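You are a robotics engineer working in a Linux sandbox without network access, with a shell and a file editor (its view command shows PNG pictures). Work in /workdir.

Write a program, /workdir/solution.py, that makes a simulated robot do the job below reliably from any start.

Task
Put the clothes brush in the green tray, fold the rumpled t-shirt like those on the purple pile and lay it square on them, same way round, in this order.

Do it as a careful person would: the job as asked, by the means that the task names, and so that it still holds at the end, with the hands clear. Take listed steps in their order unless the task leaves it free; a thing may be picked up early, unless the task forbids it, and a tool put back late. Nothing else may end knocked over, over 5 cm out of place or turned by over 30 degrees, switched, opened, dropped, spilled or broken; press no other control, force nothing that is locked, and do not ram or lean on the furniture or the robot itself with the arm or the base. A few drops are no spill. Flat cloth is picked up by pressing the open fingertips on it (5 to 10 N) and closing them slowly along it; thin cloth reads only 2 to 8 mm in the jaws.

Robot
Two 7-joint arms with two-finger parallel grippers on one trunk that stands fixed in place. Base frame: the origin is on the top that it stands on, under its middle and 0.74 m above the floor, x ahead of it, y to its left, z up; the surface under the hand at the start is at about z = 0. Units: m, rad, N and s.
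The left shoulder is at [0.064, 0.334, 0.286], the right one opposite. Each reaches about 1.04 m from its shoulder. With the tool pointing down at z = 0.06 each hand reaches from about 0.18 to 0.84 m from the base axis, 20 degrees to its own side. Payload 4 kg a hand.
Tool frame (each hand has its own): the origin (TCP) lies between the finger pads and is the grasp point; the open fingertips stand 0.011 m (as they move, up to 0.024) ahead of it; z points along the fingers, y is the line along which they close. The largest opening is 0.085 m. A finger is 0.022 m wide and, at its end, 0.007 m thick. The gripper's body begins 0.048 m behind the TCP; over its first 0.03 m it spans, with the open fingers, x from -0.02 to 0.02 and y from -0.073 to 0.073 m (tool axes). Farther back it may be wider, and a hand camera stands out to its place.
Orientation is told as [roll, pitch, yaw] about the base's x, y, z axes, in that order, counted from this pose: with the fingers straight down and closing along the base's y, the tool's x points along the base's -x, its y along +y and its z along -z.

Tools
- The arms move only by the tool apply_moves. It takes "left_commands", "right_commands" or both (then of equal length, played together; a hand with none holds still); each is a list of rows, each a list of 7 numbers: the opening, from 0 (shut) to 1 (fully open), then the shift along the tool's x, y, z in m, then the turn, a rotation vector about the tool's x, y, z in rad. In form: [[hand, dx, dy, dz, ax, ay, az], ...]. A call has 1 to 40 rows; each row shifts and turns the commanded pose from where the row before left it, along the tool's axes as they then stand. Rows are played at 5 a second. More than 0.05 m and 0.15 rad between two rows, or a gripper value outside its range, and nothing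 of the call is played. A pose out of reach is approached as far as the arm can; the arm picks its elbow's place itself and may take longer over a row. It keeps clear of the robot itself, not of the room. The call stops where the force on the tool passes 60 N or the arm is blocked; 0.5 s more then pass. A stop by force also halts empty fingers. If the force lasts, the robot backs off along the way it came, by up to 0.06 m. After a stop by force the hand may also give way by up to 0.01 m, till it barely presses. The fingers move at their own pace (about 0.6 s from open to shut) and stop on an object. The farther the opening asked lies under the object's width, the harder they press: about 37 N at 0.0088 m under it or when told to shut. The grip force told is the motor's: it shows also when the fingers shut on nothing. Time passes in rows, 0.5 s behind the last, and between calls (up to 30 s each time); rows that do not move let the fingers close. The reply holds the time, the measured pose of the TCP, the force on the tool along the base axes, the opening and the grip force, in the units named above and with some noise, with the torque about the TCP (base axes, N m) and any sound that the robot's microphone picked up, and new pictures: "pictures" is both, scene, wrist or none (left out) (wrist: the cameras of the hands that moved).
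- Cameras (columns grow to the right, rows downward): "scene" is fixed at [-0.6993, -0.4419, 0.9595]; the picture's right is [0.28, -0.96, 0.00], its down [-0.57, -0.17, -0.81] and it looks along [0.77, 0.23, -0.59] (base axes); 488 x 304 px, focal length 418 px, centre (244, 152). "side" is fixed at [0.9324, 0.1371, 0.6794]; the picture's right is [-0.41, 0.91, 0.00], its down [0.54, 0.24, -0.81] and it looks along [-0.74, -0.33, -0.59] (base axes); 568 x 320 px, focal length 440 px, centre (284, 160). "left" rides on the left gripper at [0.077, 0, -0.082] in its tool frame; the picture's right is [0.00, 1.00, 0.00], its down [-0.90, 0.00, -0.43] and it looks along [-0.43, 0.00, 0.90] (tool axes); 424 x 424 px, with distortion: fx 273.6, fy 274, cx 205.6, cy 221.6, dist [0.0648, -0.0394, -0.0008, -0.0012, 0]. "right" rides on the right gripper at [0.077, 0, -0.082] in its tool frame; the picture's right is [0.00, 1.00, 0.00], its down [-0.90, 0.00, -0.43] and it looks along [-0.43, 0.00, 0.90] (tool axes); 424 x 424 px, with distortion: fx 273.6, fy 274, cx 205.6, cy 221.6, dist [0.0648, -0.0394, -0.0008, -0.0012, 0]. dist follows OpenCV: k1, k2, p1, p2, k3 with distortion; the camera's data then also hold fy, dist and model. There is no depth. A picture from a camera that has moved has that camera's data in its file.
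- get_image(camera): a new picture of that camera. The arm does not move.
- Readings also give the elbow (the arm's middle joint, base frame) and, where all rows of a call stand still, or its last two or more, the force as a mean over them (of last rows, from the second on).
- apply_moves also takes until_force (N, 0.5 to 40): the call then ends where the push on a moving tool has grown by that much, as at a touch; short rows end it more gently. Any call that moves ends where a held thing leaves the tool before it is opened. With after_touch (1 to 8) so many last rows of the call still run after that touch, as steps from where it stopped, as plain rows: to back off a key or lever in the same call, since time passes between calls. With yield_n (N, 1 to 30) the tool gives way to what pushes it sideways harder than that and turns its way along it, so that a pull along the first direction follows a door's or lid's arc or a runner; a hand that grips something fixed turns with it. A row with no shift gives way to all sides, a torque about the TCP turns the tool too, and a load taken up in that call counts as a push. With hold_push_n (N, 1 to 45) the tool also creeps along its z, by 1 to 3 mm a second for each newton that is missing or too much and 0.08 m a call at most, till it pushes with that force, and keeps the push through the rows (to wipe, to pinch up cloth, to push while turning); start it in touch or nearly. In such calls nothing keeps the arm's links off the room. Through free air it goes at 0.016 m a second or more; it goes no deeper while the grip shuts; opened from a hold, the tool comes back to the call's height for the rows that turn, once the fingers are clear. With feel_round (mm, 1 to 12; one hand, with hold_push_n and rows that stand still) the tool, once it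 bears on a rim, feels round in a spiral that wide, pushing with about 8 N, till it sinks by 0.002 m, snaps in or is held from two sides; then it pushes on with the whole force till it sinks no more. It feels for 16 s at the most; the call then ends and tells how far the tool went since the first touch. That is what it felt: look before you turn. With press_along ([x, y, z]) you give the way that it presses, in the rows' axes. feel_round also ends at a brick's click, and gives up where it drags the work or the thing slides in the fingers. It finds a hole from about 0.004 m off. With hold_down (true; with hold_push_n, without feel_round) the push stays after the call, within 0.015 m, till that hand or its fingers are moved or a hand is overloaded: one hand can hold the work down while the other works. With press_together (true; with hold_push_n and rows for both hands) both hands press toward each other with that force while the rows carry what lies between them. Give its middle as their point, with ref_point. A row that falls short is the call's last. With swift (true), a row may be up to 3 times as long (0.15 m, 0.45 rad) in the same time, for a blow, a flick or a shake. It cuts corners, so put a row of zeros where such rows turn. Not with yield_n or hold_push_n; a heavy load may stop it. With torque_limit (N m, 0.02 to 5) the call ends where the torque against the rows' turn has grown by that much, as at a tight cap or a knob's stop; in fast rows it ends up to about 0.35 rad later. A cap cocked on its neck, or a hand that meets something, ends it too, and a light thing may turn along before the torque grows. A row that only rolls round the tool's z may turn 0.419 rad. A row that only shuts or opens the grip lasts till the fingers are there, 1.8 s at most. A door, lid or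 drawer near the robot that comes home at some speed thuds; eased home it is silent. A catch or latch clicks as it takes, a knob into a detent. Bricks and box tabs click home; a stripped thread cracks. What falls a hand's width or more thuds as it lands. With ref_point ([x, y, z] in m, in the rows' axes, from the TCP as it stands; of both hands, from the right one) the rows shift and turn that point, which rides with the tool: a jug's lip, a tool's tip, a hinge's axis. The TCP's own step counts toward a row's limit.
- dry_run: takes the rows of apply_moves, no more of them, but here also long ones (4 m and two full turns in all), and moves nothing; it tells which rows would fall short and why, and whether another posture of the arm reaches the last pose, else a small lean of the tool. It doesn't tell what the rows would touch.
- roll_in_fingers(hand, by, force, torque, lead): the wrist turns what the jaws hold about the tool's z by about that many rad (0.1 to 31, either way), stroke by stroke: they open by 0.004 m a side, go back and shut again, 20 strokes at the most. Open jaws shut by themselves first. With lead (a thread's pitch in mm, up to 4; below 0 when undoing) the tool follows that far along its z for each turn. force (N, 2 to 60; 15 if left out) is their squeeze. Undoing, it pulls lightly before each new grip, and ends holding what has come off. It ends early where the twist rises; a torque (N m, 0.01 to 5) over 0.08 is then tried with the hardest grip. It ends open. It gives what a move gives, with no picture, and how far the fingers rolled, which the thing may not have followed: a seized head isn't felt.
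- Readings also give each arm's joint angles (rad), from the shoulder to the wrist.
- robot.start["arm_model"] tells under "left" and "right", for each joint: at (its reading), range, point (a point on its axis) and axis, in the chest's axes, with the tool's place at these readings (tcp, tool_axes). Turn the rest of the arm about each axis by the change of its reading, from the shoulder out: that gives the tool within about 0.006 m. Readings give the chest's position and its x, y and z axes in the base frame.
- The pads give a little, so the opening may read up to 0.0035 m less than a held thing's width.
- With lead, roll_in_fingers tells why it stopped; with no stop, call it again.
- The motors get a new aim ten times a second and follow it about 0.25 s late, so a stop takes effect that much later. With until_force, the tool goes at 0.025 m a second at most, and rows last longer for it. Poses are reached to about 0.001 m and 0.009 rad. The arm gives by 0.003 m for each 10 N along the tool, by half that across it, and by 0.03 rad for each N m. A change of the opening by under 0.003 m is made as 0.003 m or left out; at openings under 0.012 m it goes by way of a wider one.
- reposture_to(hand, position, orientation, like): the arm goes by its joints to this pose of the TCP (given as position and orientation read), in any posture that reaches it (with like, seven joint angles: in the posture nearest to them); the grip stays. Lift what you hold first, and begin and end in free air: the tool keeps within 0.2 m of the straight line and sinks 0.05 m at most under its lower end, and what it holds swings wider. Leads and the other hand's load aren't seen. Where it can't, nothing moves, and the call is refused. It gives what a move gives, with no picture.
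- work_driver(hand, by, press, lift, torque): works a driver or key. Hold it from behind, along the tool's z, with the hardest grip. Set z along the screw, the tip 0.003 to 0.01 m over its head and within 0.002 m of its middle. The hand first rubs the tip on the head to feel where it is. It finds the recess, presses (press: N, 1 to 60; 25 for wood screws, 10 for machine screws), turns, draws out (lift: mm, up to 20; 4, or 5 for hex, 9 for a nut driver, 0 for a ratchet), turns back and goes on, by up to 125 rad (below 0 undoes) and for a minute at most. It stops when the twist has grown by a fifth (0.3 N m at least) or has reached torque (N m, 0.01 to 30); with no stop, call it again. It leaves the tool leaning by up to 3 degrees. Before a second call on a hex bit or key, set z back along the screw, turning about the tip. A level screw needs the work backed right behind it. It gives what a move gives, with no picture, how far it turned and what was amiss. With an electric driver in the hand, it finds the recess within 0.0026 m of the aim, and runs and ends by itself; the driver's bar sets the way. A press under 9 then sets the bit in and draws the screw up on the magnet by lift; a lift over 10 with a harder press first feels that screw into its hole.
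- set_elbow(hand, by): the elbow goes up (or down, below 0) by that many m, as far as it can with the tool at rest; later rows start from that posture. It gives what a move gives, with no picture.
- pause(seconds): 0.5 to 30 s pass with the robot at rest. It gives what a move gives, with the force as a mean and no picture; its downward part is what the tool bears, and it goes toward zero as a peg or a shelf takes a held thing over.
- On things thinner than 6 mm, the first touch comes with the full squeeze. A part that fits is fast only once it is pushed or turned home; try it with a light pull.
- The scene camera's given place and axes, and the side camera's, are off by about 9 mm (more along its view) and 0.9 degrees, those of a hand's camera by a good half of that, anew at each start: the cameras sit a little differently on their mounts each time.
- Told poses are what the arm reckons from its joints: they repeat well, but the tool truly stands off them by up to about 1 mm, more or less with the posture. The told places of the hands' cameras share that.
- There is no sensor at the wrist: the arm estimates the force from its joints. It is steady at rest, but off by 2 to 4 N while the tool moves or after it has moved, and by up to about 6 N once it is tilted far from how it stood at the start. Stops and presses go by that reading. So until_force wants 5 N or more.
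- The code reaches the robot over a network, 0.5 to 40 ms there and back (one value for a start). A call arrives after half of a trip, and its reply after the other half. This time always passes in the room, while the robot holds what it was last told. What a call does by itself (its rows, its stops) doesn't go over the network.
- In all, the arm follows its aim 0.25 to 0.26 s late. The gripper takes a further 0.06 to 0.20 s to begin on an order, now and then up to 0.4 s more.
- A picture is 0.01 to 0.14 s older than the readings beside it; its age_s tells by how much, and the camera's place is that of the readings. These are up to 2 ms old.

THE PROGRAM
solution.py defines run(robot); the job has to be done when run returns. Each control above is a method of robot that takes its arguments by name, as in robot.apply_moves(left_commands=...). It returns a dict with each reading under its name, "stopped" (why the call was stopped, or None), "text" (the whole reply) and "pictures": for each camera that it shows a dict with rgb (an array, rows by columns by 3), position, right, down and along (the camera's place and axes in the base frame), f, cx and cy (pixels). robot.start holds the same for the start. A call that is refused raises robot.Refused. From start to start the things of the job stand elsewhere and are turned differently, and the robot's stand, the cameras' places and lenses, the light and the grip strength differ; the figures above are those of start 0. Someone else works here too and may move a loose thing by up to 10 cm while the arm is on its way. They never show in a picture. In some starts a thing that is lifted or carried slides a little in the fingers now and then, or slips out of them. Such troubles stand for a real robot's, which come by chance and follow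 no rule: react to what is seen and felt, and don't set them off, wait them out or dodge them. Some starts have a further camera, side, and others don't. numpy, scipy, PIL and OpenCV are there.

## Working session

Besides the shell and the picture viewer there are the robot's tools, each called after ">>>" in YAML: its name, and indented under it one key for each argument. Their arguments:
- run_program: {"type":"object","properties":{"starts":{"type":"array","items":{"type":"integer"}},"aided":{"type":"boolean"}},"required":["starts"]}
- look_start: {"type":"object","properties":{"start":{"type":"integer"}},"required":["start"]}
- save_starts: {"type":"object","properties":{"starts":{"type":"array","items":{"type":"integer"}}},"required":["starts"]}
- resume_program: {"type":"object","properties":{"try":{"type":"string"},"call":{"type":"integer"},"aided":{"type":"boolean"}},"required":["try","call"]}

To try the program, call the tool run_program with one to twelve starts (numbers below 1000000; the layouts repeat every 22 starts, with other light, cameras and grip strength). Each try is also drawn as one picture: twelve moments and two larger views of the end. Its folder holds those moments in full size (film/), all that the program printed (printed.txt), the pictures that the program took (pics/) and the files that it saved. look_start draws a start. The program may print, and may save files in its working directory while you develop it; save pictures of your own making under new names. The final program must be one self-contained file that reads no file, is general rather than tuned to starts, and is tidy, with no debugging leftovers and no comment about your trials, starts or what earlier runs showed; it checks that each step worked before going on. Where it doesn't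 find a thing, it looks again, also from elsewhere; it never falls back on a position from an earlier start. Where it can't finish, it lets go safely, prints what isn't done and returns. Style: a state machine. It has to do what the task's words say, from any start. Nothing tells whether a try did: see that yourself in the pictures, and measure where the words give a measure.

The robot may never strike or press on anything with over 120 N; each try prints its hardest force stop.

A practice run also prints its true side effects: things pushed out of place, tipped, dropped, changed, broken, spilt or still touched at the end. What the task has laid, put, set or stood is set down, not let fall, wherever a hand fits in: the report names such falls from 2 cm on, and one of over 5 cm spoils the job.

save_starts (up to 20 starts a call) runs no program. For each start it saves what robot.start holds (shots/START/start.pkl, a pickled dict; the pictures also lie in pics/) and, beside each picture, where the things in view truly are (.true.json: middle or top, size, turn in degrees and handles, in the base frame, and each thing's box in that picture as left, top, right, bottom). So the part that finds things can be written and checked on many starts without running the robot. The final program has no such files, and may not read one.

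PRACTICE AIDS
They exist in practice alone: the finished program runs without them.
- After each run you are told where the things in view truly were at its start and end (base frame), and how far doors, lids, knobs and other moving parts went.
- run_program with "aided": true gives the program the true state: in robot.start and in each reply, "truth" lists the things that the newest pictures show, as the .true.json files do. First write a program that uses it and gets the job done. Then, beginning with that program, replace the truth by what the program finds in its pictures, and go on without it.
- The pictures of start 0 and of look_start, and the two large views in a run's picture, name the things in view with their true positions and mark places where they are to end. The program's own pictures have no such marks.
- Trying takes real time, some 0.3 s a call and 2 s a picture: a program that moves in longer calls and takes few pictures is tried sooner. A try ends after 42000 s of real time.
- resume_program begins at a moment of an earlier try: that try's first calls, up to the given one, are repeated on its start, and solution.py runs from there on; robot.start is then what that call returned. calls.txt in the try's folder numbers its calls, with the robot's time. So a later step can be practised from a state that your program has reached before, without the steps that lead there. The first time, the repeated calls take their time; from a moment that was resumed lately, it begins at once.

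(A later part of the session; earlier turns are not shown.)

```bash
cd /workdir; cat dev/src/30_sight.py dev/src/40_shirt.py
```

```text
# ----------------------------------------------------------------------------- seeing

UNSEEN, TABLE, FLOOR, PURPLE, GREEN, WOOD, ELSE = range(7)
WOODEN = (WOOD, FLOOR)  # pale wood has the colour of the floor
PILE_HEIGHT, TRAY_HEIGHT, BRUSH_HEIGHT, FURNITURE_HEIGHT = 0.062, 0.025, 0.034, 0.13
PILE_LENGTH, PILE_WIDTH, TRAY_LENGTH, TRAY_WIDTH = 0.229, 0.189, 0.212, 0.132
# A folded shirt from above, collar towards +x.
PILE_OUTLINE = np.array([-0.114 - 0.094j, 0.094 - 0.094j, 0.114 - 0.052j, 0.1, 0.114 + 0.052j, 0.094 + 0.094j,
                         -0.114 + 0.094j])
FREE_ROWS = 250  # the fingers cover the hand cameras' pictures below this row


def colours(rgb):
    """Warmth, greenness and brightness; the first two do not depend on the exposure."""
    red, green, blue = np.moveaxis(cv2.GaussianBlur(np.float32(rgb), (0, 0), 1.0) + 4, -1, 0)
    return np.log(red / blue), np.log(green * green / (red * blue)), (red + green + blue) / 3


def table_colour(pictures):
    """Warmth and greenness of the table, the least warm of the large bright surfaces."""
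    warmth, greenness, brightness = np.concatenate([colours(p["rgb"][:FREE_ROWS]) for p in pictures], 1)
    bright = (brightness > 0.6 * np.percentile(brightness, 90)) & (np.abs(greenness) < 0.4) & (warmth > -0.3)
    table = bright & (np.abs(warmth - np.percentile(warmth[bright], 10)) < 0.08)
    return np.median(warmth[table]), np.median(greenness[table])


class View:
    """A hand camera's picture, with each pixel sorted by what it shows."""

    def __init__(self, picture, robot_balls, finger_width, white, squint=0j):
        self.picture, self.position = picture, np.asarray(picture["position"])
        axes = np.array([picture["right"], picture["down"], picture["along"]])
        self.axes = Rotation.from_rotvec([squint.imag, squint.real, 0]).as_matrix().T @ axes
        warmth, greenness, brightness = colours(picture["rgb"])
        warmth, greenness = warmth - white[0], greenness - white[1]
        neutral = (np.abs(warmth) < 0.2) & (np.abs(greenness) < 0.2)
        self.light = brightness / (np.percentile(brightness[neutral], 90) if neutral.any() else 128)
        self.labels = np.select(
            [neutral & (self.light > 0.35),
             (greenness < -0.55) & (np.abs(warmth) < 0.45),
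             greenness > 0.7,
             (warmth > 0.25) & (warmth < 0.76) & (np.abs(greenness - 0.1) < 0.2) & (self.light > 0.25),
             (warmth > 0.7) & (greenness > -0.1) & (self.light > 0.35)],
            [TABLE, PURPLE, GREEN, FLOOR, WOOD], ELSE).astype(np.uint8)
        self.hide_robot(robot_balls, finger_width)

    def hide_robot(self, balls, finger_width):
        self.labels[-14:] = UNSEEN
        if finger_width > 0.08:
            self.labels[FREE_ROWS:, :118] = self.labels[FREE_ROWS:, 292:] = UNSEEN
        else:
            self.labels[FREE_ROWS - 10:] = UNSEEN
        for first, second in zip(balls[:-1], balls[1:]):
            for ball in np.linspace(first, second, 4) if np.linalg.norm(first - second) < 0.13 else [first]:
                offset = self.axes @ (ball[:3] - self.position)
                if offset[2] > 0.08 and np.hypot(*offset[:2]) < 1.3 * offset[2]:
                    radius = self.picture["f"] * (ball[3] + 0.008) * np.linalg.norm(offset) / offset[2] ** 2
                    cv2.circle(self.labels, [int(v) for v in self.pixels(ball[:3])], int(radius), UNSEEN, -1)

    def pixels(self, positions):
        offset = (positions - self.position) @ self.axes.T
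        x, y = np.clip(np.moveaxis(offset[..., :2] / np.maximum(offset[..., 2:], 1e-3), -1, 0), -1.3, 1.3)
        k1, k2, p1, p2, k3 = self.picture.get("dist", np.zeros(5))
        r2 = x * x + y * y
        gain = 1 + r2 * (k1 + r2 * (k2 + r2 * k3))
        x, y = x * gain + 2 * p1 * x * y + p2 * (r2 + 2 * x * x), y * gain + p1 * (r2 + 2 * y * y) + 2 * p2 * x * y
        return (np.float32(x * self.picture["f"] + self.picture["cx"]),
                np.float32(y * self.picture.get("fy", self.picture["f"]) + self.picture["cy"]))

    def from_above(self, height=0.0, image=None):
        """The labels (or another image of the picture's size) on the grid, at this height."""
        blend = cv2.INTER_NEAREST if image is None else cv2.INTER_LINEAR
        return cv2.remap(self.labels if image is None else image, *self.pixels(xyz(GRID, height)), blend)

    def shadow(self, box, height):
        """The cells that a box of this height covers or hides."""
        eye = flat(self.position)
        top = eye + (box.corners(0.012) - eye) * self.position[2] / (self.position[2] - height)
        return drawn(hull(np.append(box.corners(0.012), top)))


def merged(views, height=0.0):
    """Labels on the grid, each from the first view that sees the cell."""
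    labels = np.zeros(GRID.shape, np.uint8)
    for view in views:
        labels = np.where(labels == UNSEEN, view.from_above(height), labels)
    return labels


def solid(mask, gap=0.014):
    """A mask with its print, holes and specks removed."""
    return opened(ndimage.binary_fill_holes(closed(ndimage.binary_opening(mask), gap)), 0.004)


def squint_between(first, second):
    """A camera's error of aim, from two views straight down from one point with different yaw."""
    common = (np.abs(GRID - flat(first.position)) < 0.36)
    images = []
    for view in (first, second):
        common &= outside(view.from_above() == UNSEEN) > 0.04
        light = np.log(view.light)
        images.append(view.from_above(image=light - cv2.GaussianBlur(light, (0, 0), 8)))
    try:
        match, warp = cv2.findTransformECC(images[1], images[0], np.eye(2, 3, dtype=np.float32),
                                           cv2.MOTION_TRANSLATION, (3, 60, 1e-5), np.uint8(common), 5)
    except cv2.error:
        return 0j
    shift = CELL * complex(warp[1, 2], warp[0, 2])
    squint = shift / (first.position[2] * (flat(second.axes[0]) - flat(first.axes[0])))
    return squint if match > 0.6 and abs(squint) < 0.035 else 0j


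def camera_pose(point, height, yaw, pitch=0.0):
    """The tool's pose that puts its camera there, looking down with the picture's top towards `yaw`."""
    axes = tool_axes(yaw, (CAMERA_PITCH + pitch) * np.exp(1j * np.asarray(yaw)))
    return xyz(point, height) - axes @ CAMERA_IN_TOOL, axes


class Eyes:
    """Takes the hand cameras to where they see what is asked for."""

    def __init__(self, robot, arms):
        self.robot, self.arms = robot, arms
        self.white, self.squint = {}, dict.fromkeys(HANDS, 0j)

    def shoot(self, hand):
        balls = np.vstack([body(hand, self.arms.joints(hand))[:9], body(OTHER[hand], self.arms.joints(OTHER[hand])),
                           MAST_BALLS])
        return self.robot.get_image(camera=hand)["pictures"][hand], balls, self.arms.width(hand)

    def view(self, hand):
        return View(*self.shoot(hand), self.white[hand], self.squint[hand])

    def survey(self, distance=0.3):
        """Views all round both arms. The first two also tell each camera's colours and aim."""
        shots = {hand: [] for hand in HANDS}
        for swings, yaw in (((0.2, 0.2), 0.55), ((0.2, 0.2), -0.55), ((1.1, -0.4), 0), ((1.1, -1.1), 0),
                            ((-0.4, 1.1), 0), ((-1.1, 1.1), 0)):
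            goals = {}
            for hand, swing, side in zip(HANDS, swings, (1, -1)):
                goals[hand] = camera_pose(BASE[hand] + distance * np.exp(1j * side * swing), 0.64,
                                          side * (swing + yaw))
            self.arms.travel(goals)
            for hand in HANDS:
                shots[hand].append(self.shoot(hand))
        for hand in HANDS:
            self.white[hand] = table_colour([shot[0] for shot in shots[hand]])
            self.squint[hand] = squint_between(*[View(*shot, self.white[hand]) for shot in shots[hand][:2]])
        return [View(*shot, self.white[hand], self.squint[hand]) for hand in HANDS for shot in shots[hand]]

    def look(self, points, height=0.66, unlike=()):
        """One view that shows as many of the points as can be, from elsewhere than the views `unlike`."""
        points = np.atleast_1d(points)
        points = points[::len(points) // 80 + 1]
        distance, swing, yaw, pitch = (values.ravel() for values in np.meshgrid(
            np.arange(0.18, 0.8, 0.05), np.arange(-1.5, 1.55, 0.15), [-0.5, 0, 0.5], [-0.15, 0, 0.2]))
        options = []
        for hand in HANDS:
            eye = BASE[hand] + distance * np.exp(1j * swing)
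            positions, axes = camera_pose(eye, height, swing + yaw, pitch)
            joints, strain = posture(hand, positions, axes)
            rays = (xyz(points, 0) - xyz(eye, height)[:, None]) @ axes @ turn_about(1, -CAMERA_PITCH)
            up, side = rays[..., 0] / rays[..., 2], np.abs(rays[..., 1] / rays[..., 2])
            missed = np.minimum(ramp(up, 0.55, 0.8) + ramp(up, 0.08, -0.1) + ramp(side, 0.5, 0.74), 1).mean(1)
            behind = np.minimum(ramp(off_segment(BASE[OTHER[hand]], eye[:, None], points), 0.12, 0.05), 1).mean(1)
            cost = 6 * (missed + behind) + 2 * strain + np.abs(points.mean() - eye) / height
            for view in unlike:
                cost += 3 * (np.abs(flat(view.position) - eye) < 0.12)
            balls = body(hand, joints, Arms.ELBOW_SLACK)
            room = np.minimum(self.arms.site.gap(balls),
                              gap_between(balls, body(OTHER[hand], posture(OTHER[hand], *parked(OTHER[hand]))[0])))
            best = np.argmin(cost + 99 * (room < 0.04))
            options.append((cost[best] + 4 * self.arms.holds(hand), hand, positions[best], axes[best]))
        _, hand, position, axes = min(options, key=lambda option: option[0])
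        self.arms.travel({hand: (position, axes)})
        return self.view(hand)


def fit_outline(outline, mask, unseen, near, search):
    """Where, near a point, an outline lies best on a mask: its centre, its direction and the misfit."""
    distance, seen, outline = outside(mask), outside(unseen) > 0.012, spaced(outline, 48)

    def misfit(params):
        place = params[:, :1] + 1j * params[:, 1:2]
        edge, inner = (place + np.exp(1j * params[:, 2:]) * outline * scale for scale in (1, 0.6))
        return (np.where(at(seen, edge), np.minimum(np.abs(between_cells(distance, edge)), 0.014), 0.012).mean(1)
                + 0.03 * (at(seen, inner) & ~at(mask, inner)).mean(1))

    guesses = np.random.default_rng(0).uniform(-1, 1, (3000, 3)) * [search, search, np.pi] + [near.real, near.imag, 0]
    (x, y, angle), cost = minimise(misfit, guesses, [0.012, 0.012, 0.12], keep=8)
    return complex(x, y), np.exp(1j * angle), cost


def find_tray(views, within):
    """The green tray's rim, or None."""
    labels = merged(views, TRAY_HEIGHT - 0.004)
    rim = Box(0j, 1, TRAY_LENGTH, TRAY_WIDTH)
    for patch in patches(solid(labels == GREEN, 0.03) & within, 0.015):
        centre, along, misfit = fit_outline(rim.corners(), patch, labels == UNSEEN, GRID[patch].mean(), 0.03)
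        if misfit < 0.006:
            return replace(rim, centre=centre, along=along)
    return None


def find_brush(views, within, height):
    """The brush's wooden back, taken to be at this height; or None."""
    labels = merged(views, height)
    for patch in patches(opened(closed(np.isin(labels, WOODEN), 0.004), 0.004) & within, 0.0015):
        box = Box.around(patch)
        if 0.115 < box.length < 0.19 and box.width < 0.075 and np.mean(labels[patch] == WOOD) > 0.15:
            return box
    return None


def find_pile(views, near, search=0.12):
    """The pile near a point, with `along` towards its collar, and how ill the outline fits."""
    top, foot = merged(views, PILE_HEIGHT - 0.006), merged(views, 0.01)
    purple = solid(np.isin(top, (PURPLE, WOOD)), 0.025) & solid(np.isin(foot, (PURPLE, WOOD, UNSEEN)), 0.025)
    centre, along, misfit = fit_outline(PILE_OUTLINE, purple, top == UNSEEN, near, search)
    pile = Box(centre, along, PILE_LENGTH, PILE_WIDTH)
    emblem = pile.mask(-0.015) & np.isin(top, (TABLE, ELSE))
    if area(emblem) > 3e-4 and dot(pile.along, GRID[emblem].mean() - pile.centre) > 0.01:
        pile.along = -pile.along
    return pile, misfit


def pick_out_pile(views, within):
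    """Of the purple things in view, the one that is squared up or has the brush on it; or None."""
    top, options = merged(views, PILE_HEIGHT), [(0.01, None)]
    for patch in patches(opened(solid(np.isin(top, (PURPLE, WOOD)) & within), 0.03), 0.02):
        if area(patch & (top == PURPLE)) > 0.012:
            near = GRID[patch].mean()
            pile, misfit = find_pile(sorted(views, key=lambda view: abs(flat(view.position) - near)), near, 0.2)
            options.append((misfit - 0.006 * (area(pile.mask() & (top == WOOD)) > 0.002), pile))
    return min(options, key=lambda option: option[0])[1]


class Site:
    """The table top and what stands on it."""

    def __init__(self):
        self.surface = np.zeros(GRID.shape, bool)
        self.obstacles = [(np.zeros(GRID.shape), FURNITURE_HEIGHT)]
        self.pile = self.tray = self.room = self.ease = None

    def chart(self, views):
        """Find the table top, and the furniture on and around it."""
        labels = np.array([view.from_above() for view in views])
        seen = (labels != UNSEEN).sum(0)

        def mostly(*kinds):
            return np.isin(labels, kinds).sum(0) > 0.5 * seen

        things = solid(np.isin(labels, (PURPLE, GREEN)).sum(0) > 0.25 * seen, 0.035)
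        robot = np.min([np.abs(GRID - point) for point in (0, *BASE.values())], 0) < 0.1
        tops = patches(opened(closed(mostly(TABLE) | things | robot, 0.015), 0.03), 0.2)
        bare = opened(mostly(TABLE), 0.015) & (tops[0] if tops else False)
        if area(bare) < 0.1:
            raise Setback("the table was not found")
        extent = drawn(hull(GRID[bare]))
        self.surface = tops[0] & extent
        furniture = opened(~self.surface & ~(mostly(FLOOR, TABLE) & ~extent), 0.008)
        self.obstacles = [(outside(furniture), FURNITURE_HEIGHT)]

    def within(self, margin=0.03):
        return outside(self.surface) < margin

    def arrange(self, pile, tray):
        """Note where the pile and the tray stand, and so where cloth may lie and hands may work."""
        self.pile, self.tray = pile, tray
        furniture, off_pile, off_tray = self.obstacles[0][0], outside(pile.mask(0.006)), outside(tray.mask())
        self.obstacles[1:] = [(off_pile, PILE_HEIGHT), (off_tray, BRUSH_HEIGHT + 0.004)]
        edge = -outside(self.surface)
        self.room = np.min([edge + 0.015, furniture, off_pile, off_tray,
                            *(np.abs(GRID - point) - 0.055 for point in (0, *BASE.values()))], 0)
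        cramped = (ramp(furniture, 0.11, 0.06) + ramp(off_pile, 0.06, 0.025) + ramp(off_tray, 0.05, 0.02)
                   + ramp(edge, 0.045, 0.015))
        self.ease = {}
        for hand, base in BASE.items():
            reach = np.abs(GRID - base)
            self.ease[hand] = np.minimum(9, cramped + ramp(reach, 0.66, 0.85) + ramp(reach, 0.28, 0.16)
                                         + ramp(off_segment(0, base, GRID), 0.18, 0.115)
                                         + ramp(off_segment(BASE[OTHER[hand]], base, GRID), 0.2, 0.13))

    def gap(self, balls):
        """The least room between an arm and the site, the mast or its own fixed column."""
        own = gap_between(balls[..., -len(HAND_BALLS):, :], balls[..., :4, :]) - 0.04
        balls = balls[..., 4:, :]
        gaps = [np.hypot(np.maximum(at(distance, flat(balls)), 0), np.maximum(balls[..., 2] - height, 0))
                - balls[..., 3] for distance, height in self.obstacles]
        return np.min([np.min(gaps, (0, -1)), gap_between(balls, MAST_BALLS) - 0.01, own], 0)


# ----------------------------------------------------------------------------- the shirt

# The spread shirt in its own plane: x across, y from the hem to the collar.
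HEM, ARMPIT, CUFF, SLEEVE, NECK, THROAT = 0.152, 0.152 + 0.24j, 0.195 + 0.227j, 0.245 + 0.305j, 0.052 + 0.42j, 0.403j
HALF_OUTLINE = np.array([HEM, ARMPIT, CUFF, SLEEVE, NECK])
OUTLINE = np.concatenate([HALF_OUTLINE, [THROAT], -np.conj(HALF_OUTLINE[::-1])])
OFF_SHIRT = outside(drawn(OUTLINE))
MIDDLE = 0.22j
EMBLEM = Box(0.285j, 1j, 0.08, 0.125)
# Where the shirt is taken hold of: a point of its outline, and the way in from there.
HOLDS = {"hem": (HEM, unit(-1 + 1j)), "sleeve": (SLEEVE, unit(-1 - 0.22j)),
         "shoulder": (0.13 + 0.3735j, unit(-0.51 - 0.86j))}
INSET = 0.02


def sided(own, side):
    return own if side > 0 else -np.conj(own)


def hold_point(name, side):
    point, inward = HOLDS[name]
    return sided(point + INSET * inward, side)


@dataclass
class Lie:
    """How the shirt lies: placed at `origin`, turned by `turn`, and flat but for one crease.

    What would be to the right of the line through `crease` along `ridge` is folded over to its left.
    The fields may be arrays, to try many lies at once.
    """
    origin: complex
    turn: complex
    crease: complex = -9j
    ridge: complex = 1

    def spread(self, own):
        return self.origin + self.turn * own

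    def own(self, point):
        return (point - self.origin) / self.turn

    def depth(self, point):
        return cross(self.ridge, point - self.crease)

    def across(self, point):
        return mirror(point, self.crease, self.ridge)

    def place(self, own):
        point = self.spread(own)
        return np.where(self.depth(point) < 0, self.across(point), point)

    def layers(self, point):
        """The signed distances of a point from the unfolded part and from the flap."""
        return at(OFF_SHIRT, self.own(point)), at(OFF_SHIRT, self.own(self.across(point)))

    def off(self, point):
        return np.maximum(np.minimum(*self.layers(point)), -self.depth(point))


def fit_lie(mask, creased, near=None):
    """The lie that best explains a silhouette (among those `near` a given one), and its misfit in metres."""
    distance, contour = outside(mask), border(mask)
    edge, outline, middle = spaced(contour, 64), spaced(OUTLINE, 56), GRID[mask].mean()
    rng = np.random.default_rng(0)

    def lies(params):
        x, y, angle, offset, slant = np.moveaxis(params[..., None], -2, 0)
        turn, ridge = np.exp(1j * angle), np.exp(1j * slant)
        return Lie(x + 1j * y - turn * MIDDLE, turn, middle - 1j * ridge * offset, ridge)

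    def misfit(params):
        lie = lies(params)
        return (np.clip(at(distance, lie.place(outline)), 0, 0.04).mean(1)
                + np.minimum(np.abs(lie.off(edge)), 0.04).mean(1))

    creases = [(9.0, 0.0)]
    if creased:
        ring = flat(cv2.approxPolyDP(np.float32(xyz(hull(contour), 0)[:, :2]), 0.01, True)[:, 0])
        sides = np.roll(ring, -1) - ring
        creases = [(cross(unit(sides[k]), middle - ring[k]), np.angle(sides[k]))
                   for k in np.argsort(-np.abs(sides))[:7] if abs(sides[k]) > 0.07]
    centre, angle, scatter = middle, 0.0, [0.12, 0.12, np.pi, 0, 0]
    if near:
        creases = [(near.depth(middle), np.angle(near.ridge))]
        centre, angle, scatter = near.spread(MIDDLE), np.angle(near.turn), [0.04, 0.04, 0.2, 0.03, 0.15]
    fits = [minimise(misfit, rng.uniform(-1, 1, (4000, 5)) * scatter + [centre.real, centre.imag, angle, *crease],
                     [0.02, 0.02, 0.12, 0.006, 0.03]) for crease in creases]
    params, cost = min(fits, key=lambda fit: fit[1])
    return Lie(*(complex(value[0]) for value in vars(lies(params)).values())), cost


@dataclass
class Grip:
    """A place to pinch, the best direction for the jaws to close in, and how much that matters."""
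    point: complex
    closing: complex
    fussy: float = 1.0


class Cloth:
    """The shirt as last seen."""

    def __init__(self, mask, emblem):
        self.mask, self.emblem, self.points = mask, emblem, GRID[mask]
        self.middle = self.points.mean()

    def extreme(self, points, outward):
        reach = dot(outward, points)
        return points[reach > reach.max() - 0.005].mean() + 0.003 * outward

    def tip_grip(self, tip, inset):
        inward = unit(self.points[np.abs(self.points - tip) < 0.05].mean() - tip)
        return Grip(tip + inset * inward, 1j * inward, 0.6)

    def tips(self):
        """The corners that stick out."""
        found = []
        for outward in np.exp(1j * np.arange(0, 2 * np.pi, 0.13)):
            tip = self.extreme(self.points, outward)
            bulk = np.mean(at(self.mask, tip + 0.04 * np.exp(1j * np.arange(0, 2 * np.pi, 0.1))))
            found.append((bulk, tip))
        tips = []
        for bulk, tip in sorted(found, key=lambda entry: entry[0]):
            if (bulk < 0.42 or len(tips) < 2) and at(self.mask, self.tip_grip(tip, 0.012).point) \
                    and all(abs(tip - other) > 0.05 for other in tips):
                tips.append(tip)
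        return tips

    def hold_grip(self, lie, name, side):
        """The grip on a named part, or None if the part is missing or shares its place with another."""
        own, inward = (sided(value, side) for value in HOLDS[name])
        point, inner = complex(lie.place(own)), complex(lie.place(own + 0.01 * inward))
        near = self.points[np.abs(self.points - point) < 0.05]
        if len(near) < 30:
            return None
        if lie.depth(point) < 0.05:
            tip = self.extreme(near, lie.ridge * np.sign(dot(lie.ridge, point - self.middle)))
            return self.tip_grip(tip, INSET) if abs(tip - point) < 0.042 and name != "shoulder" else None
        if max(lie.layers(point + INSET * unit(inner - point))) < 0.02:
            return None
        outward = unit(point - inner)
        if name == "shoulder":
            near = near[np.abs(cross(outward, near - point)) < 0.012]
        tip = self.extreme(near, outward) if len(near) else np.inf
        if abs(tip - point) > 0.035:
            return None
        return Grip(tip - INSET * outward, outward if name == "shoulder" else 1j * outward)

    def face(self, lie):
        """1 if the unfolded part lies with its print up, -1 if down, 0 if that can't be told."""
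        printed = GRID[self.emblem]
        near_emblem = EMBLEM.mask(0.025)
        up, down = (at(near_emblem, lie.own(points)).sum() * CELL ** 2 for points in (printed, lie.across(printed)))
        if max(up, down) > 4e-4:
            return 1 if up > down else -1
        own = GRID[EMBLEM.mask()]
        bare = np.maximum(*lie.layers(lie.place(own))) > 0.015
        if bare.mean() < 0.3:
            return 0
        return -1 if np.median(lie.depth(lie.spread(own[bare]))) > 0 else 1
```

```bash
cd /workdir; cat dev/x_fold.py; cat dev/hooks.py; cat dev/build.sh
```

```text
# fold experiments from a flat state
P=dict(open=0.03,inset=0.011,loss=0.006,frac=0.35,cap=0.06,endh=0.033,sweep=0.03,hopen=0.04,hinset=0.014,hcap=0.06,hendh=0.04,sopen=0.05,sinset=0.012,sz=0.027,steps=4,step=0.025)
FR=[None]; NR=[0]
def rpic(job,name,marks=(),z=0.004,frame=None,view=None):
    v=view or SHIRTVIEW[0]; centre,up=frame or FR[0]; N=400; size=0.56 if frame is None else 0.34
    t=np.linspace(-size/2,size/2,N); fine=centre+up*(-t[:,None]-1j*t[None,:])
    im=cv2.remap(v.picture['rgb'],*v.pixels(xyz(fine,z)),cv2.INTER_CUBIC)[:,:,::-1].copy(); im=(255*(im/255.)**0.6).astype('u1')
    def px(p): q=(p-centre)/up; return int(round((-q.imag/size+.5)*(N-1))),int(round((-q.real/size+.5)*(N-1)))
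    for a in np.arange(-6,7)*0.05:
        for b in np.arange(-6,7)*0.05: cv2.circle(im,px(centre+up*complex(a,b)),1,(0,255,255) if b else (255,255,0),-1)
    for m in marks: cv2.circle(im,px(m),3,(0,255,0),1)
    cv2.putText(im,'%d %s'%(RUN,name),(3,392),0,0.5,(255,255,255),1); NR[0]+=1; cv2.imwrite('r_%02d.png'%NR[0],im)
def xpinch(self,plan,opening,z=None):
    self.pinches+=1; hovers={}
    if plan.cost>=UNFIT: raise SystemError('unfit')
    for hand,(yaw,lean) in plan.wrists.items():
        tips=0.021*np.cos(abs(lean))+0.011*np.sin(abs(lean))+0.002+((z or 0.023)-0.023); hovers[hand]=xyz(flat(plan.tracks[hand][0]),tips+HOVER),tool_axes(yaw,lean)
        print('  plan',hand,_c(flat(plan.tracks[hand][0])),'->',_c(flat(plan.tracks[hand][-1])),'yaw %.2f lean %.2f cost %.2f'%(yaw,abs(lean),plan.cost))
    self.arms.travel(hovers,opening)
    self.arms.follow({h:(hovers[h][0]-np.outer([.03,.06,.085,.095,.103,.11],[0,0,1]),[hovers[h][1]]*6) for h in hovers})
    self.arms.follow(self.arms.straight(dict.fromkeys(hovers,[0,0,0.002]),rows=5),dict.fromkeys(hovers,np.linspace(opening,0,6)[1:]))
    self.check_grip(hovers)
def xfold(self,grips,crease,ridge,opening,cap,endh,name):
    tracks=[]; fw=[]
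    for g in grips:
        out=unit(g.point-mirror(g.point,crease,ridge)); depth=dot(out,g.point-crease); way=2*depth-opening/2-P['loss']; fw.append(-out)
        tracks.append(fold_track(g.point,g.point-out*way,min(P['frac']*way,cap),endh))
    ways=[HANDS,HANDS[::-1]] if len(grips)==2 else [[h] for h in HANDS]
    plan=cheapest(make_plan(self.site,dict(zip(hs,grips)),dict(zip(hs,tracks))) for hs in ways)
    rpic(self,name,[flat(t[k]) for t in tracks for k in(0,-1)])
    xpinch(self,plan,opening); self.carry(plan.tracks,P['step']); hs=list(plan.tracks)
    self.arms.set_fingers(hs,0.024)
    if P['sweep']: self.arms.follow(self.arms.straight(dict.fromkeys(hs,xyz(fw[0]*P['sweep'],0.004)),rows=2))
    self.arms.rise(hs); self.see_shirt()
def edge_point(cloth,near,out,half=0.011):
    pts=cloth.points[(np.abs(cloth.points-near)<0.06)&(np.abs(cross(out,cloth.points-near))<half)]
    return near+out*(dot(out,pts-near).max()+0.002)
def xside(self,side,crease,ridge):
    c,lie=self.cloth,self.lie; out=side*lie.turn; up=1j*lie.turn
    hem=edge_point(c,edge_point(c,lie.spread(side*0.12+0.02j),-up)+0.02*up+0.02*out,out)
    near=c.points[np.abs(c.points-lie.spread(sided(SLEEVE,side)))<0.07]; tip=c.extreme(near,out); tip=edge_point(c,tip-0.008*up,out,0.006)
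    xfold(self,[Grip(hem-P['inset']*out,out,6.0),Grip(tip-(P['inset']+0.005)*out,out,6.0)],crease,ridge,P['open'],P['cap'],P['endh'],'side')
def xhalf(self):
    strip=self.measure(1j*self.lie.turn); print('strip %.3f x %.3f'%(strip.length,strip.width)); up=strip.along
    hem=edge_point(self.cloth,strip.centre-up*(strip.length/2-0.02),-up)
    xfold(self,[Grip(hem+P['hinset']*up,up,6.0)],strip.centre+up*(strip.length/2-0.222),1j*up,P['hopen'],P['hcap'],P['hendh'],'half')
    self.packet=self.measure(up); print('packet %.3f x %.3f'%(self.packet.length,self.packet.width))
def xstack(self):
    global STACK_INSET
    STACK_INSET=P['sinset']; plan=plan_stack(self.site,self.packet,self.site.pile); rpic(self,'stack',[flat(t[0]) for t in plan.tracks.values()])
    xpinch(self,plan,P['sopen'],P['sz']); self.carry(plan.tracks,0.04); self.release(list(plan.tracks))
    pile=self.site.pile; v=self.eyes.look(pile.corners(0.03),0.5); rpic(self,'end',pile.corners(),0.07,(pile.centre,pile.along),v)
def begin(robot):
    job=Job(robot); job.to_do=job.to_do[1:]; views=job.eyes.survey(); job.site.chart(views); w=job.site.within()
    pile,_=find_pile(sorted(views,key=lambda v:abs(flat(v.position)-PILE0)),PILE0,0.02); job.site.arrange(pile,find_tray(views,w))
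    job.expected=GRID[job.shirt_in(views)[0]]; return job
def experiment(robot):
    job=begin(robot); job.see_shirt(); job.lie,_=fit_lie(job.cloth.mask,False); lie=job.lie; FR[0]=(lie.spread(0.2j),1j*lie.turn)
    try:
        for side in (-1,1): xside(job,side,lie.spread(side*0.086),lie.turn*unit(1j*0.4+side*0.006))
        if P['steps']>2: xhalf(job)
        if P['steps']>3: xstack(job)
        else: rpic(job,'last')
    except Setback as e: print('setback',e); job.let_go(); job.see_shirt(); rpic(job,'failed')
run=experiment
PILE0=0.687+0.389j
P.update(hands=2,chest=0.2,hx=0.068,film=True,lift=0.26,hold=0.225,pause=1.0)
def xhalf(self):
    strip=self.measure(1j*self.lie.turn); print('strip %.3f x %.3f'%(strip.length,strip.width)); up=strip.along
    c=self.cloth; low=c.points[dot(up,c.points-strip.centre)<-strip.length/2+0.04]; lat=cross(up,low-strip.centre)
    xs=[(lat.min()+lat.max())/2] if P['hands']==1 else [lat.min()+0.014,lat.max()-0.014]
    hems=[edge_point(c,strip.centre-up*(strip.length/2-0.02)+1j*up*x,-up) for x in xs]
    xfold(self,[Grip(h+P['hinset']*up,up,6.0) for h in hems],strip.centre+up*(strip.length/2-P['chest']),1j*up,P['hopen'],P['hcap'],P['hendh'],'half')
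    self.packet=self.measure(up); print('packet %.3f x %.3f'%(self.packet.length,self.packet.width))
def film(self,name):
    for cam in('scene','side'):
        p=self.arms.robot.get_image(camera=cam)['pictures'][cam]; h=[h for h in HANDS if self.arms.holds(h)] or self.last_h; self.last_h=h
        o=np.array([p['right'],p['down'],p['along']])@(self.arms.pose[h[0]][0]-[0,0,0.1]-p['position']); u,v=o[:2]/o[2]*p['f']+[p['cx'],p['cy']]; k=0.45*p['f']/o[2]/400
        im=cv2.warpAffine(p['rgb'][:,:,::-1],np.array([[k,0,u-200*k],[0,k,v-200*k]]),(400,400),flags=cv2.INTER_CUBIC|cv2.WARP_INVERSE_MAP); im=(255*(im/255.)**0.6).astype('u1')
        cv2.putText(im,'%d %s'%(RUN,name),(3,392),0,0.5,(255,255,255),1); NR[0]+=1; cv2.imwrite('f_%s_%02d.png'%(cam,NR[0]),im)
def xstack(self):
    global STACK_INSET
    STACK_INSET=P['sinset']; pile=self.site.pile; plan=plan_stack(self.site,self.packet,pile); rpic(self,'stack',[flat(t[0]) for t in plan.tracks.values()])
    (h,t),=plan.tracks.items(); t=t.copy(); t[:,:2]+=np.minimum(np.arange(len(t))/18,1)[:,None]*xyz(pile.centre-0.108*pile.along-flat(t[-1]),0)[:2]
    xpinch(self,plan,P['sopen'],P['sz'])
    for a,b in((0,7),(6,13),(12,19),(18,28),(27,34),(33,43)):
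        self.carry({h:t[a:b]},0.025)
        if a==12: self.arms.follow(self.arms.straight({h:np.zeros(3)},rows=5))
        film(self,str(b))
    self.release([h]); v=self.eyes.look(pile.corners(0.03),0.5); rpic(self,'end',pile.corners(),0.07,(pile.centre,pile.along),v)
def quick(robot,L=15):
    job=Job(robot); job.to_do=job.to_do[1:]; job.site.__dict__.update(SITE); job.site.arrange(Box(0.684+0.386j,np.exp(1j*np.radians(128)),0.229,0.189),Box(0.212-0.170j,np.exp(1j*np.radians(141)),0.212,0.132))
    job.eyes.white=WHITE; job.eyes.squint=SQ; job.expected=0.41+0.18j+0.15*np.exp(1j*np.arange(7))
    job.lie=Lie(0.3242-0.0047j,0.9232-0.3844j); FR[0]=(job.lie.spread(0.2j),1j*job.lie.turn); return job
def experiment2(robot):
    job=quick(robot); job.see_shirt()
    try:
        if P.get('half',1): xhalf(job)
        else: job.packet=job.measure(1j*job.lie.turn)
        if P['steps']>3: xstack(job)
        else: rpic(job,'last')
    except Setback as e: print('setback',e); job.let_go()
SITE,WHITE,SQ=pickle.load(open('/workdir/tmp/state81.pkl','rb'))
run=experiment2


# ============================================================ development hooks (not in the final program)
import builtins,re,os,pickle,time
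_log=open('log.txt','a',buffering=1)
def print(*a): builtins.print(*a,file=_log)
START=int((re.findall(r'start(\d+)',os.getcwd()) or ['0'])[-1])
def _v(a,n): return '['+' '.join('%.*f'%(n,x) for x in a)+']'
def _c(z): return '(%.3f,%.3f)'%(np.real(z),np.imag(z))
_send=Arms.send
def send(self,commands,options):
    t0=self.reply['t']; w=time.time(); m=_send(self,commands,options); r=self.reply
    print('   t%.1f +%.1f r%.0f n%d'%(r['t'],r['t']-t0,time.time()-w,len(next(iter(commands.values())))),*[k[:5] for k,v in options.items() if v],*['%s %s F%s w%.1f dq%s'%(h[0],_v(r[h+'_position'],3),_v(r[h+'_ft_force'],0),1e3*r[h+'_grip_width'],_v((self.joints(h)-posture(h,*self.measured(h))[0])[[0,2,4]],1)) for h in HANDS if h+'_commands' in commands],'miss %.0f'%(1e3*m) if m>0.008 else '',(r['stopped'] or '').split(';')[0][:110])
    extra=[l for l in r['text'].split('\n') if l and not l.startswith(('t:','left_','right_','chest','stopped')) and 'joints allow' not in l]
    if extra: print('      !',' | '.join(extra)[:400])
    return m
Arms.send=send
class Spy:
    def __init__(s,r): s.r=r
    def __getattr__(s,k): return getattr(s.r,k)
    def reposture_to(s,**k):
        w=time.time()
        try: r=s.r.reposture_to(**k)
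        except s.r.Refused as e: print('      ! reposture refused',k['hand'],_v(k['position'],2),str(e)[:200]); raise
        print('   t%.1f r%.0f repost'%(r['t'],time.time()-w),k['hand'][0],_v(r[k['hand']+'_position'],3),'dq %.2f'%np.abs(np.array(r[k['hand']+'_joint angles'])-k['like']).max(),r['stopped'] or ''); return r
_init=Job.__init__
def __init__(self,robot): _init(self,Spy(robot))
Job.__init__=__init__
RUN=int((re.findall(r'runs/(\d+)_',os.getcwd()) or ['0'])[-1])
_look=Eyes.look; LAST=[]
def look(self,points,height=0.66,unlike=()):
    v=_look(self,points,height,unlike); LAST.append(v); del LAST[:-3]; return v
Eyes.look=look
_sq=squint_between
def squint_between(a,b): s=_sq(a,b); print('squint',_c(s*1e3)); return s
NIMG=[0]
def picture(job,name,z=0.004,lines=(),dots=(),centre=None,view=None):
    v=view or LAST[-1]; im=v.from_above(z,v.picture['rgb'])[:,:,::-1]; K=2
    c=job.cloth.middle if centre is None else centre; i,j=cell(c); i=int(np.clip(i,90,309)); j=int(np.clip(j,90,459))
    fine=GRID[i-90,j-90]+CELL/K*(np.arange(180*K)[:,None]+1j*np.arange(180*K))
    im=cv2.remap(v.picture['rgb'],*v.pixels(xyz(fine,z)),cv2.INTER_CUBIC)[:,:,::-1].copy()
    def px(p): q=(np.atleast_1d(p)-fine[0,0])/CELL*K; return np.int32(np.round(np.stack([q.imag,q.real],-1)))
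    for l,col in lines: cv2.polylines(im,[px(l)],False,col,1)
    for d,col in dots: cv2.circle(im,px(d)[0].tolist(),3,col,1)
    im=np.ascontiguousarray(im[::-1,::-1]); cv2.putText(im,'%d %s'%(START,name),(3,352),0,0.45,(255,255,255),1)
    NIMG[0]+=1; cv2.imwrite('d_%02d.png'%NIMG[0],im); print('picture',NIMG[0],name)
_pinch=Job.pinch
def pinch(self,plan,thick=False):
    lines=[]; dots=[]
    if plan.tracks:
        for h,t in plan.tracks.items():
            col=(0,255,0) if h=='left' else (0,128,255); y,l=plan.wrists[h]; p=flat(t[0]); lines+=[(p+np.array([-0.021j,0.021j])*np.exp(1j*y),col)]; dots+=[(flat(t[-1]),col)]
            print('  plan',h,_c(p),'->',_c(flat(t[-1])),'yaw %.2f lean %.2f cost %.2f'%(y,abs(l),plan.cost))
    if STATE[0] in('spread','fold_side'): lines.append((self.lie.place(spaced(OUTLINE,150)),(0,200,200)))
    picture(self,STATE[0]+' %.1f'%plan.cost,lines=lines,dots=dots,view=SHIRTVIEW[0])
    _pinch(self,plan,thick)
Job.pinch=pinch
SHIRTVIEW=[None]; _see=Job.see_shirt
def see_shirt(self):
    n=[0]; first=[]; old=self.eyes.look
    def l(*a,**k): v=old(*a,**k); first.append(v); return v
    self.eyes.look=l
    try: c=_see(self)
    finally: del self.eyes.look
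    SHIRTVIEW[0]=first[0]; b=Box.around(c.mask); print('shirt area %.4f box %.3f x %.3f print %.4f views %d'%(area(c.mask),b.length,b.width,area(c.emblem),len(first)),_c(c.middle))
    pickle.dump((np.packbits(c.mask),np.packbits(c.emblem),self.site.pile.__dict__,self.site.tray.__dict__),open('m_%02d.pkl'%(NIMG[0]+1),'wb')); return c
Job.see_shirt=see_shirt
_fit=fit_lie
def fit_lie(mask,creased,near=None):
    l,c=_fit(mask,creased,near); print('  fit',creased,'%.1f'%(1e3*c),*(['crease at hem/shoulder %.0f %.0f'%tuple(1e3*l.depth(l.spread(y)) for y in(0,0.39j))] if near else [])); return l,c
STATE=['']
def _wrap(name):
    f=getattr(Job,name)
    def g(self):
        STATE[0]=name; print('==',name,'t',self.arms.reply['t']); return f(self)
    g.__name__=name; setattr(Job,name,g)
_arr=Site.arrange
def arrange(self,pile,tray): print('  pile',_c(pile.centre),'%.0f'%np.degrees(np.angle(pile.along)),'tray',_c(tray.centre)); _arr(self,pile,tray)
Site.arrange=arrange
def finish_hooks():
    for n in [n for n in 'survey take_brush place_brush check_brush inspect draw_out open_strip spread fold_side fold_half stack check_stack adjust'.split() if hasattr(Job,n)]: _wrap(n)
#!/bin/bash
# usage: build.sh [variant file]  -> dev build with hooks; build.sh final -> clean build
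cd /workdir
if [ "$1" = final ]; then cat dev/src/*.py > solution.py; else cat dev/src/*.py dev/hooks.py $1 > solution.py; echo "finish_hooks()" >> solution.py; fi
python3 -m py_compile solution.py && wc -l solution.py
```

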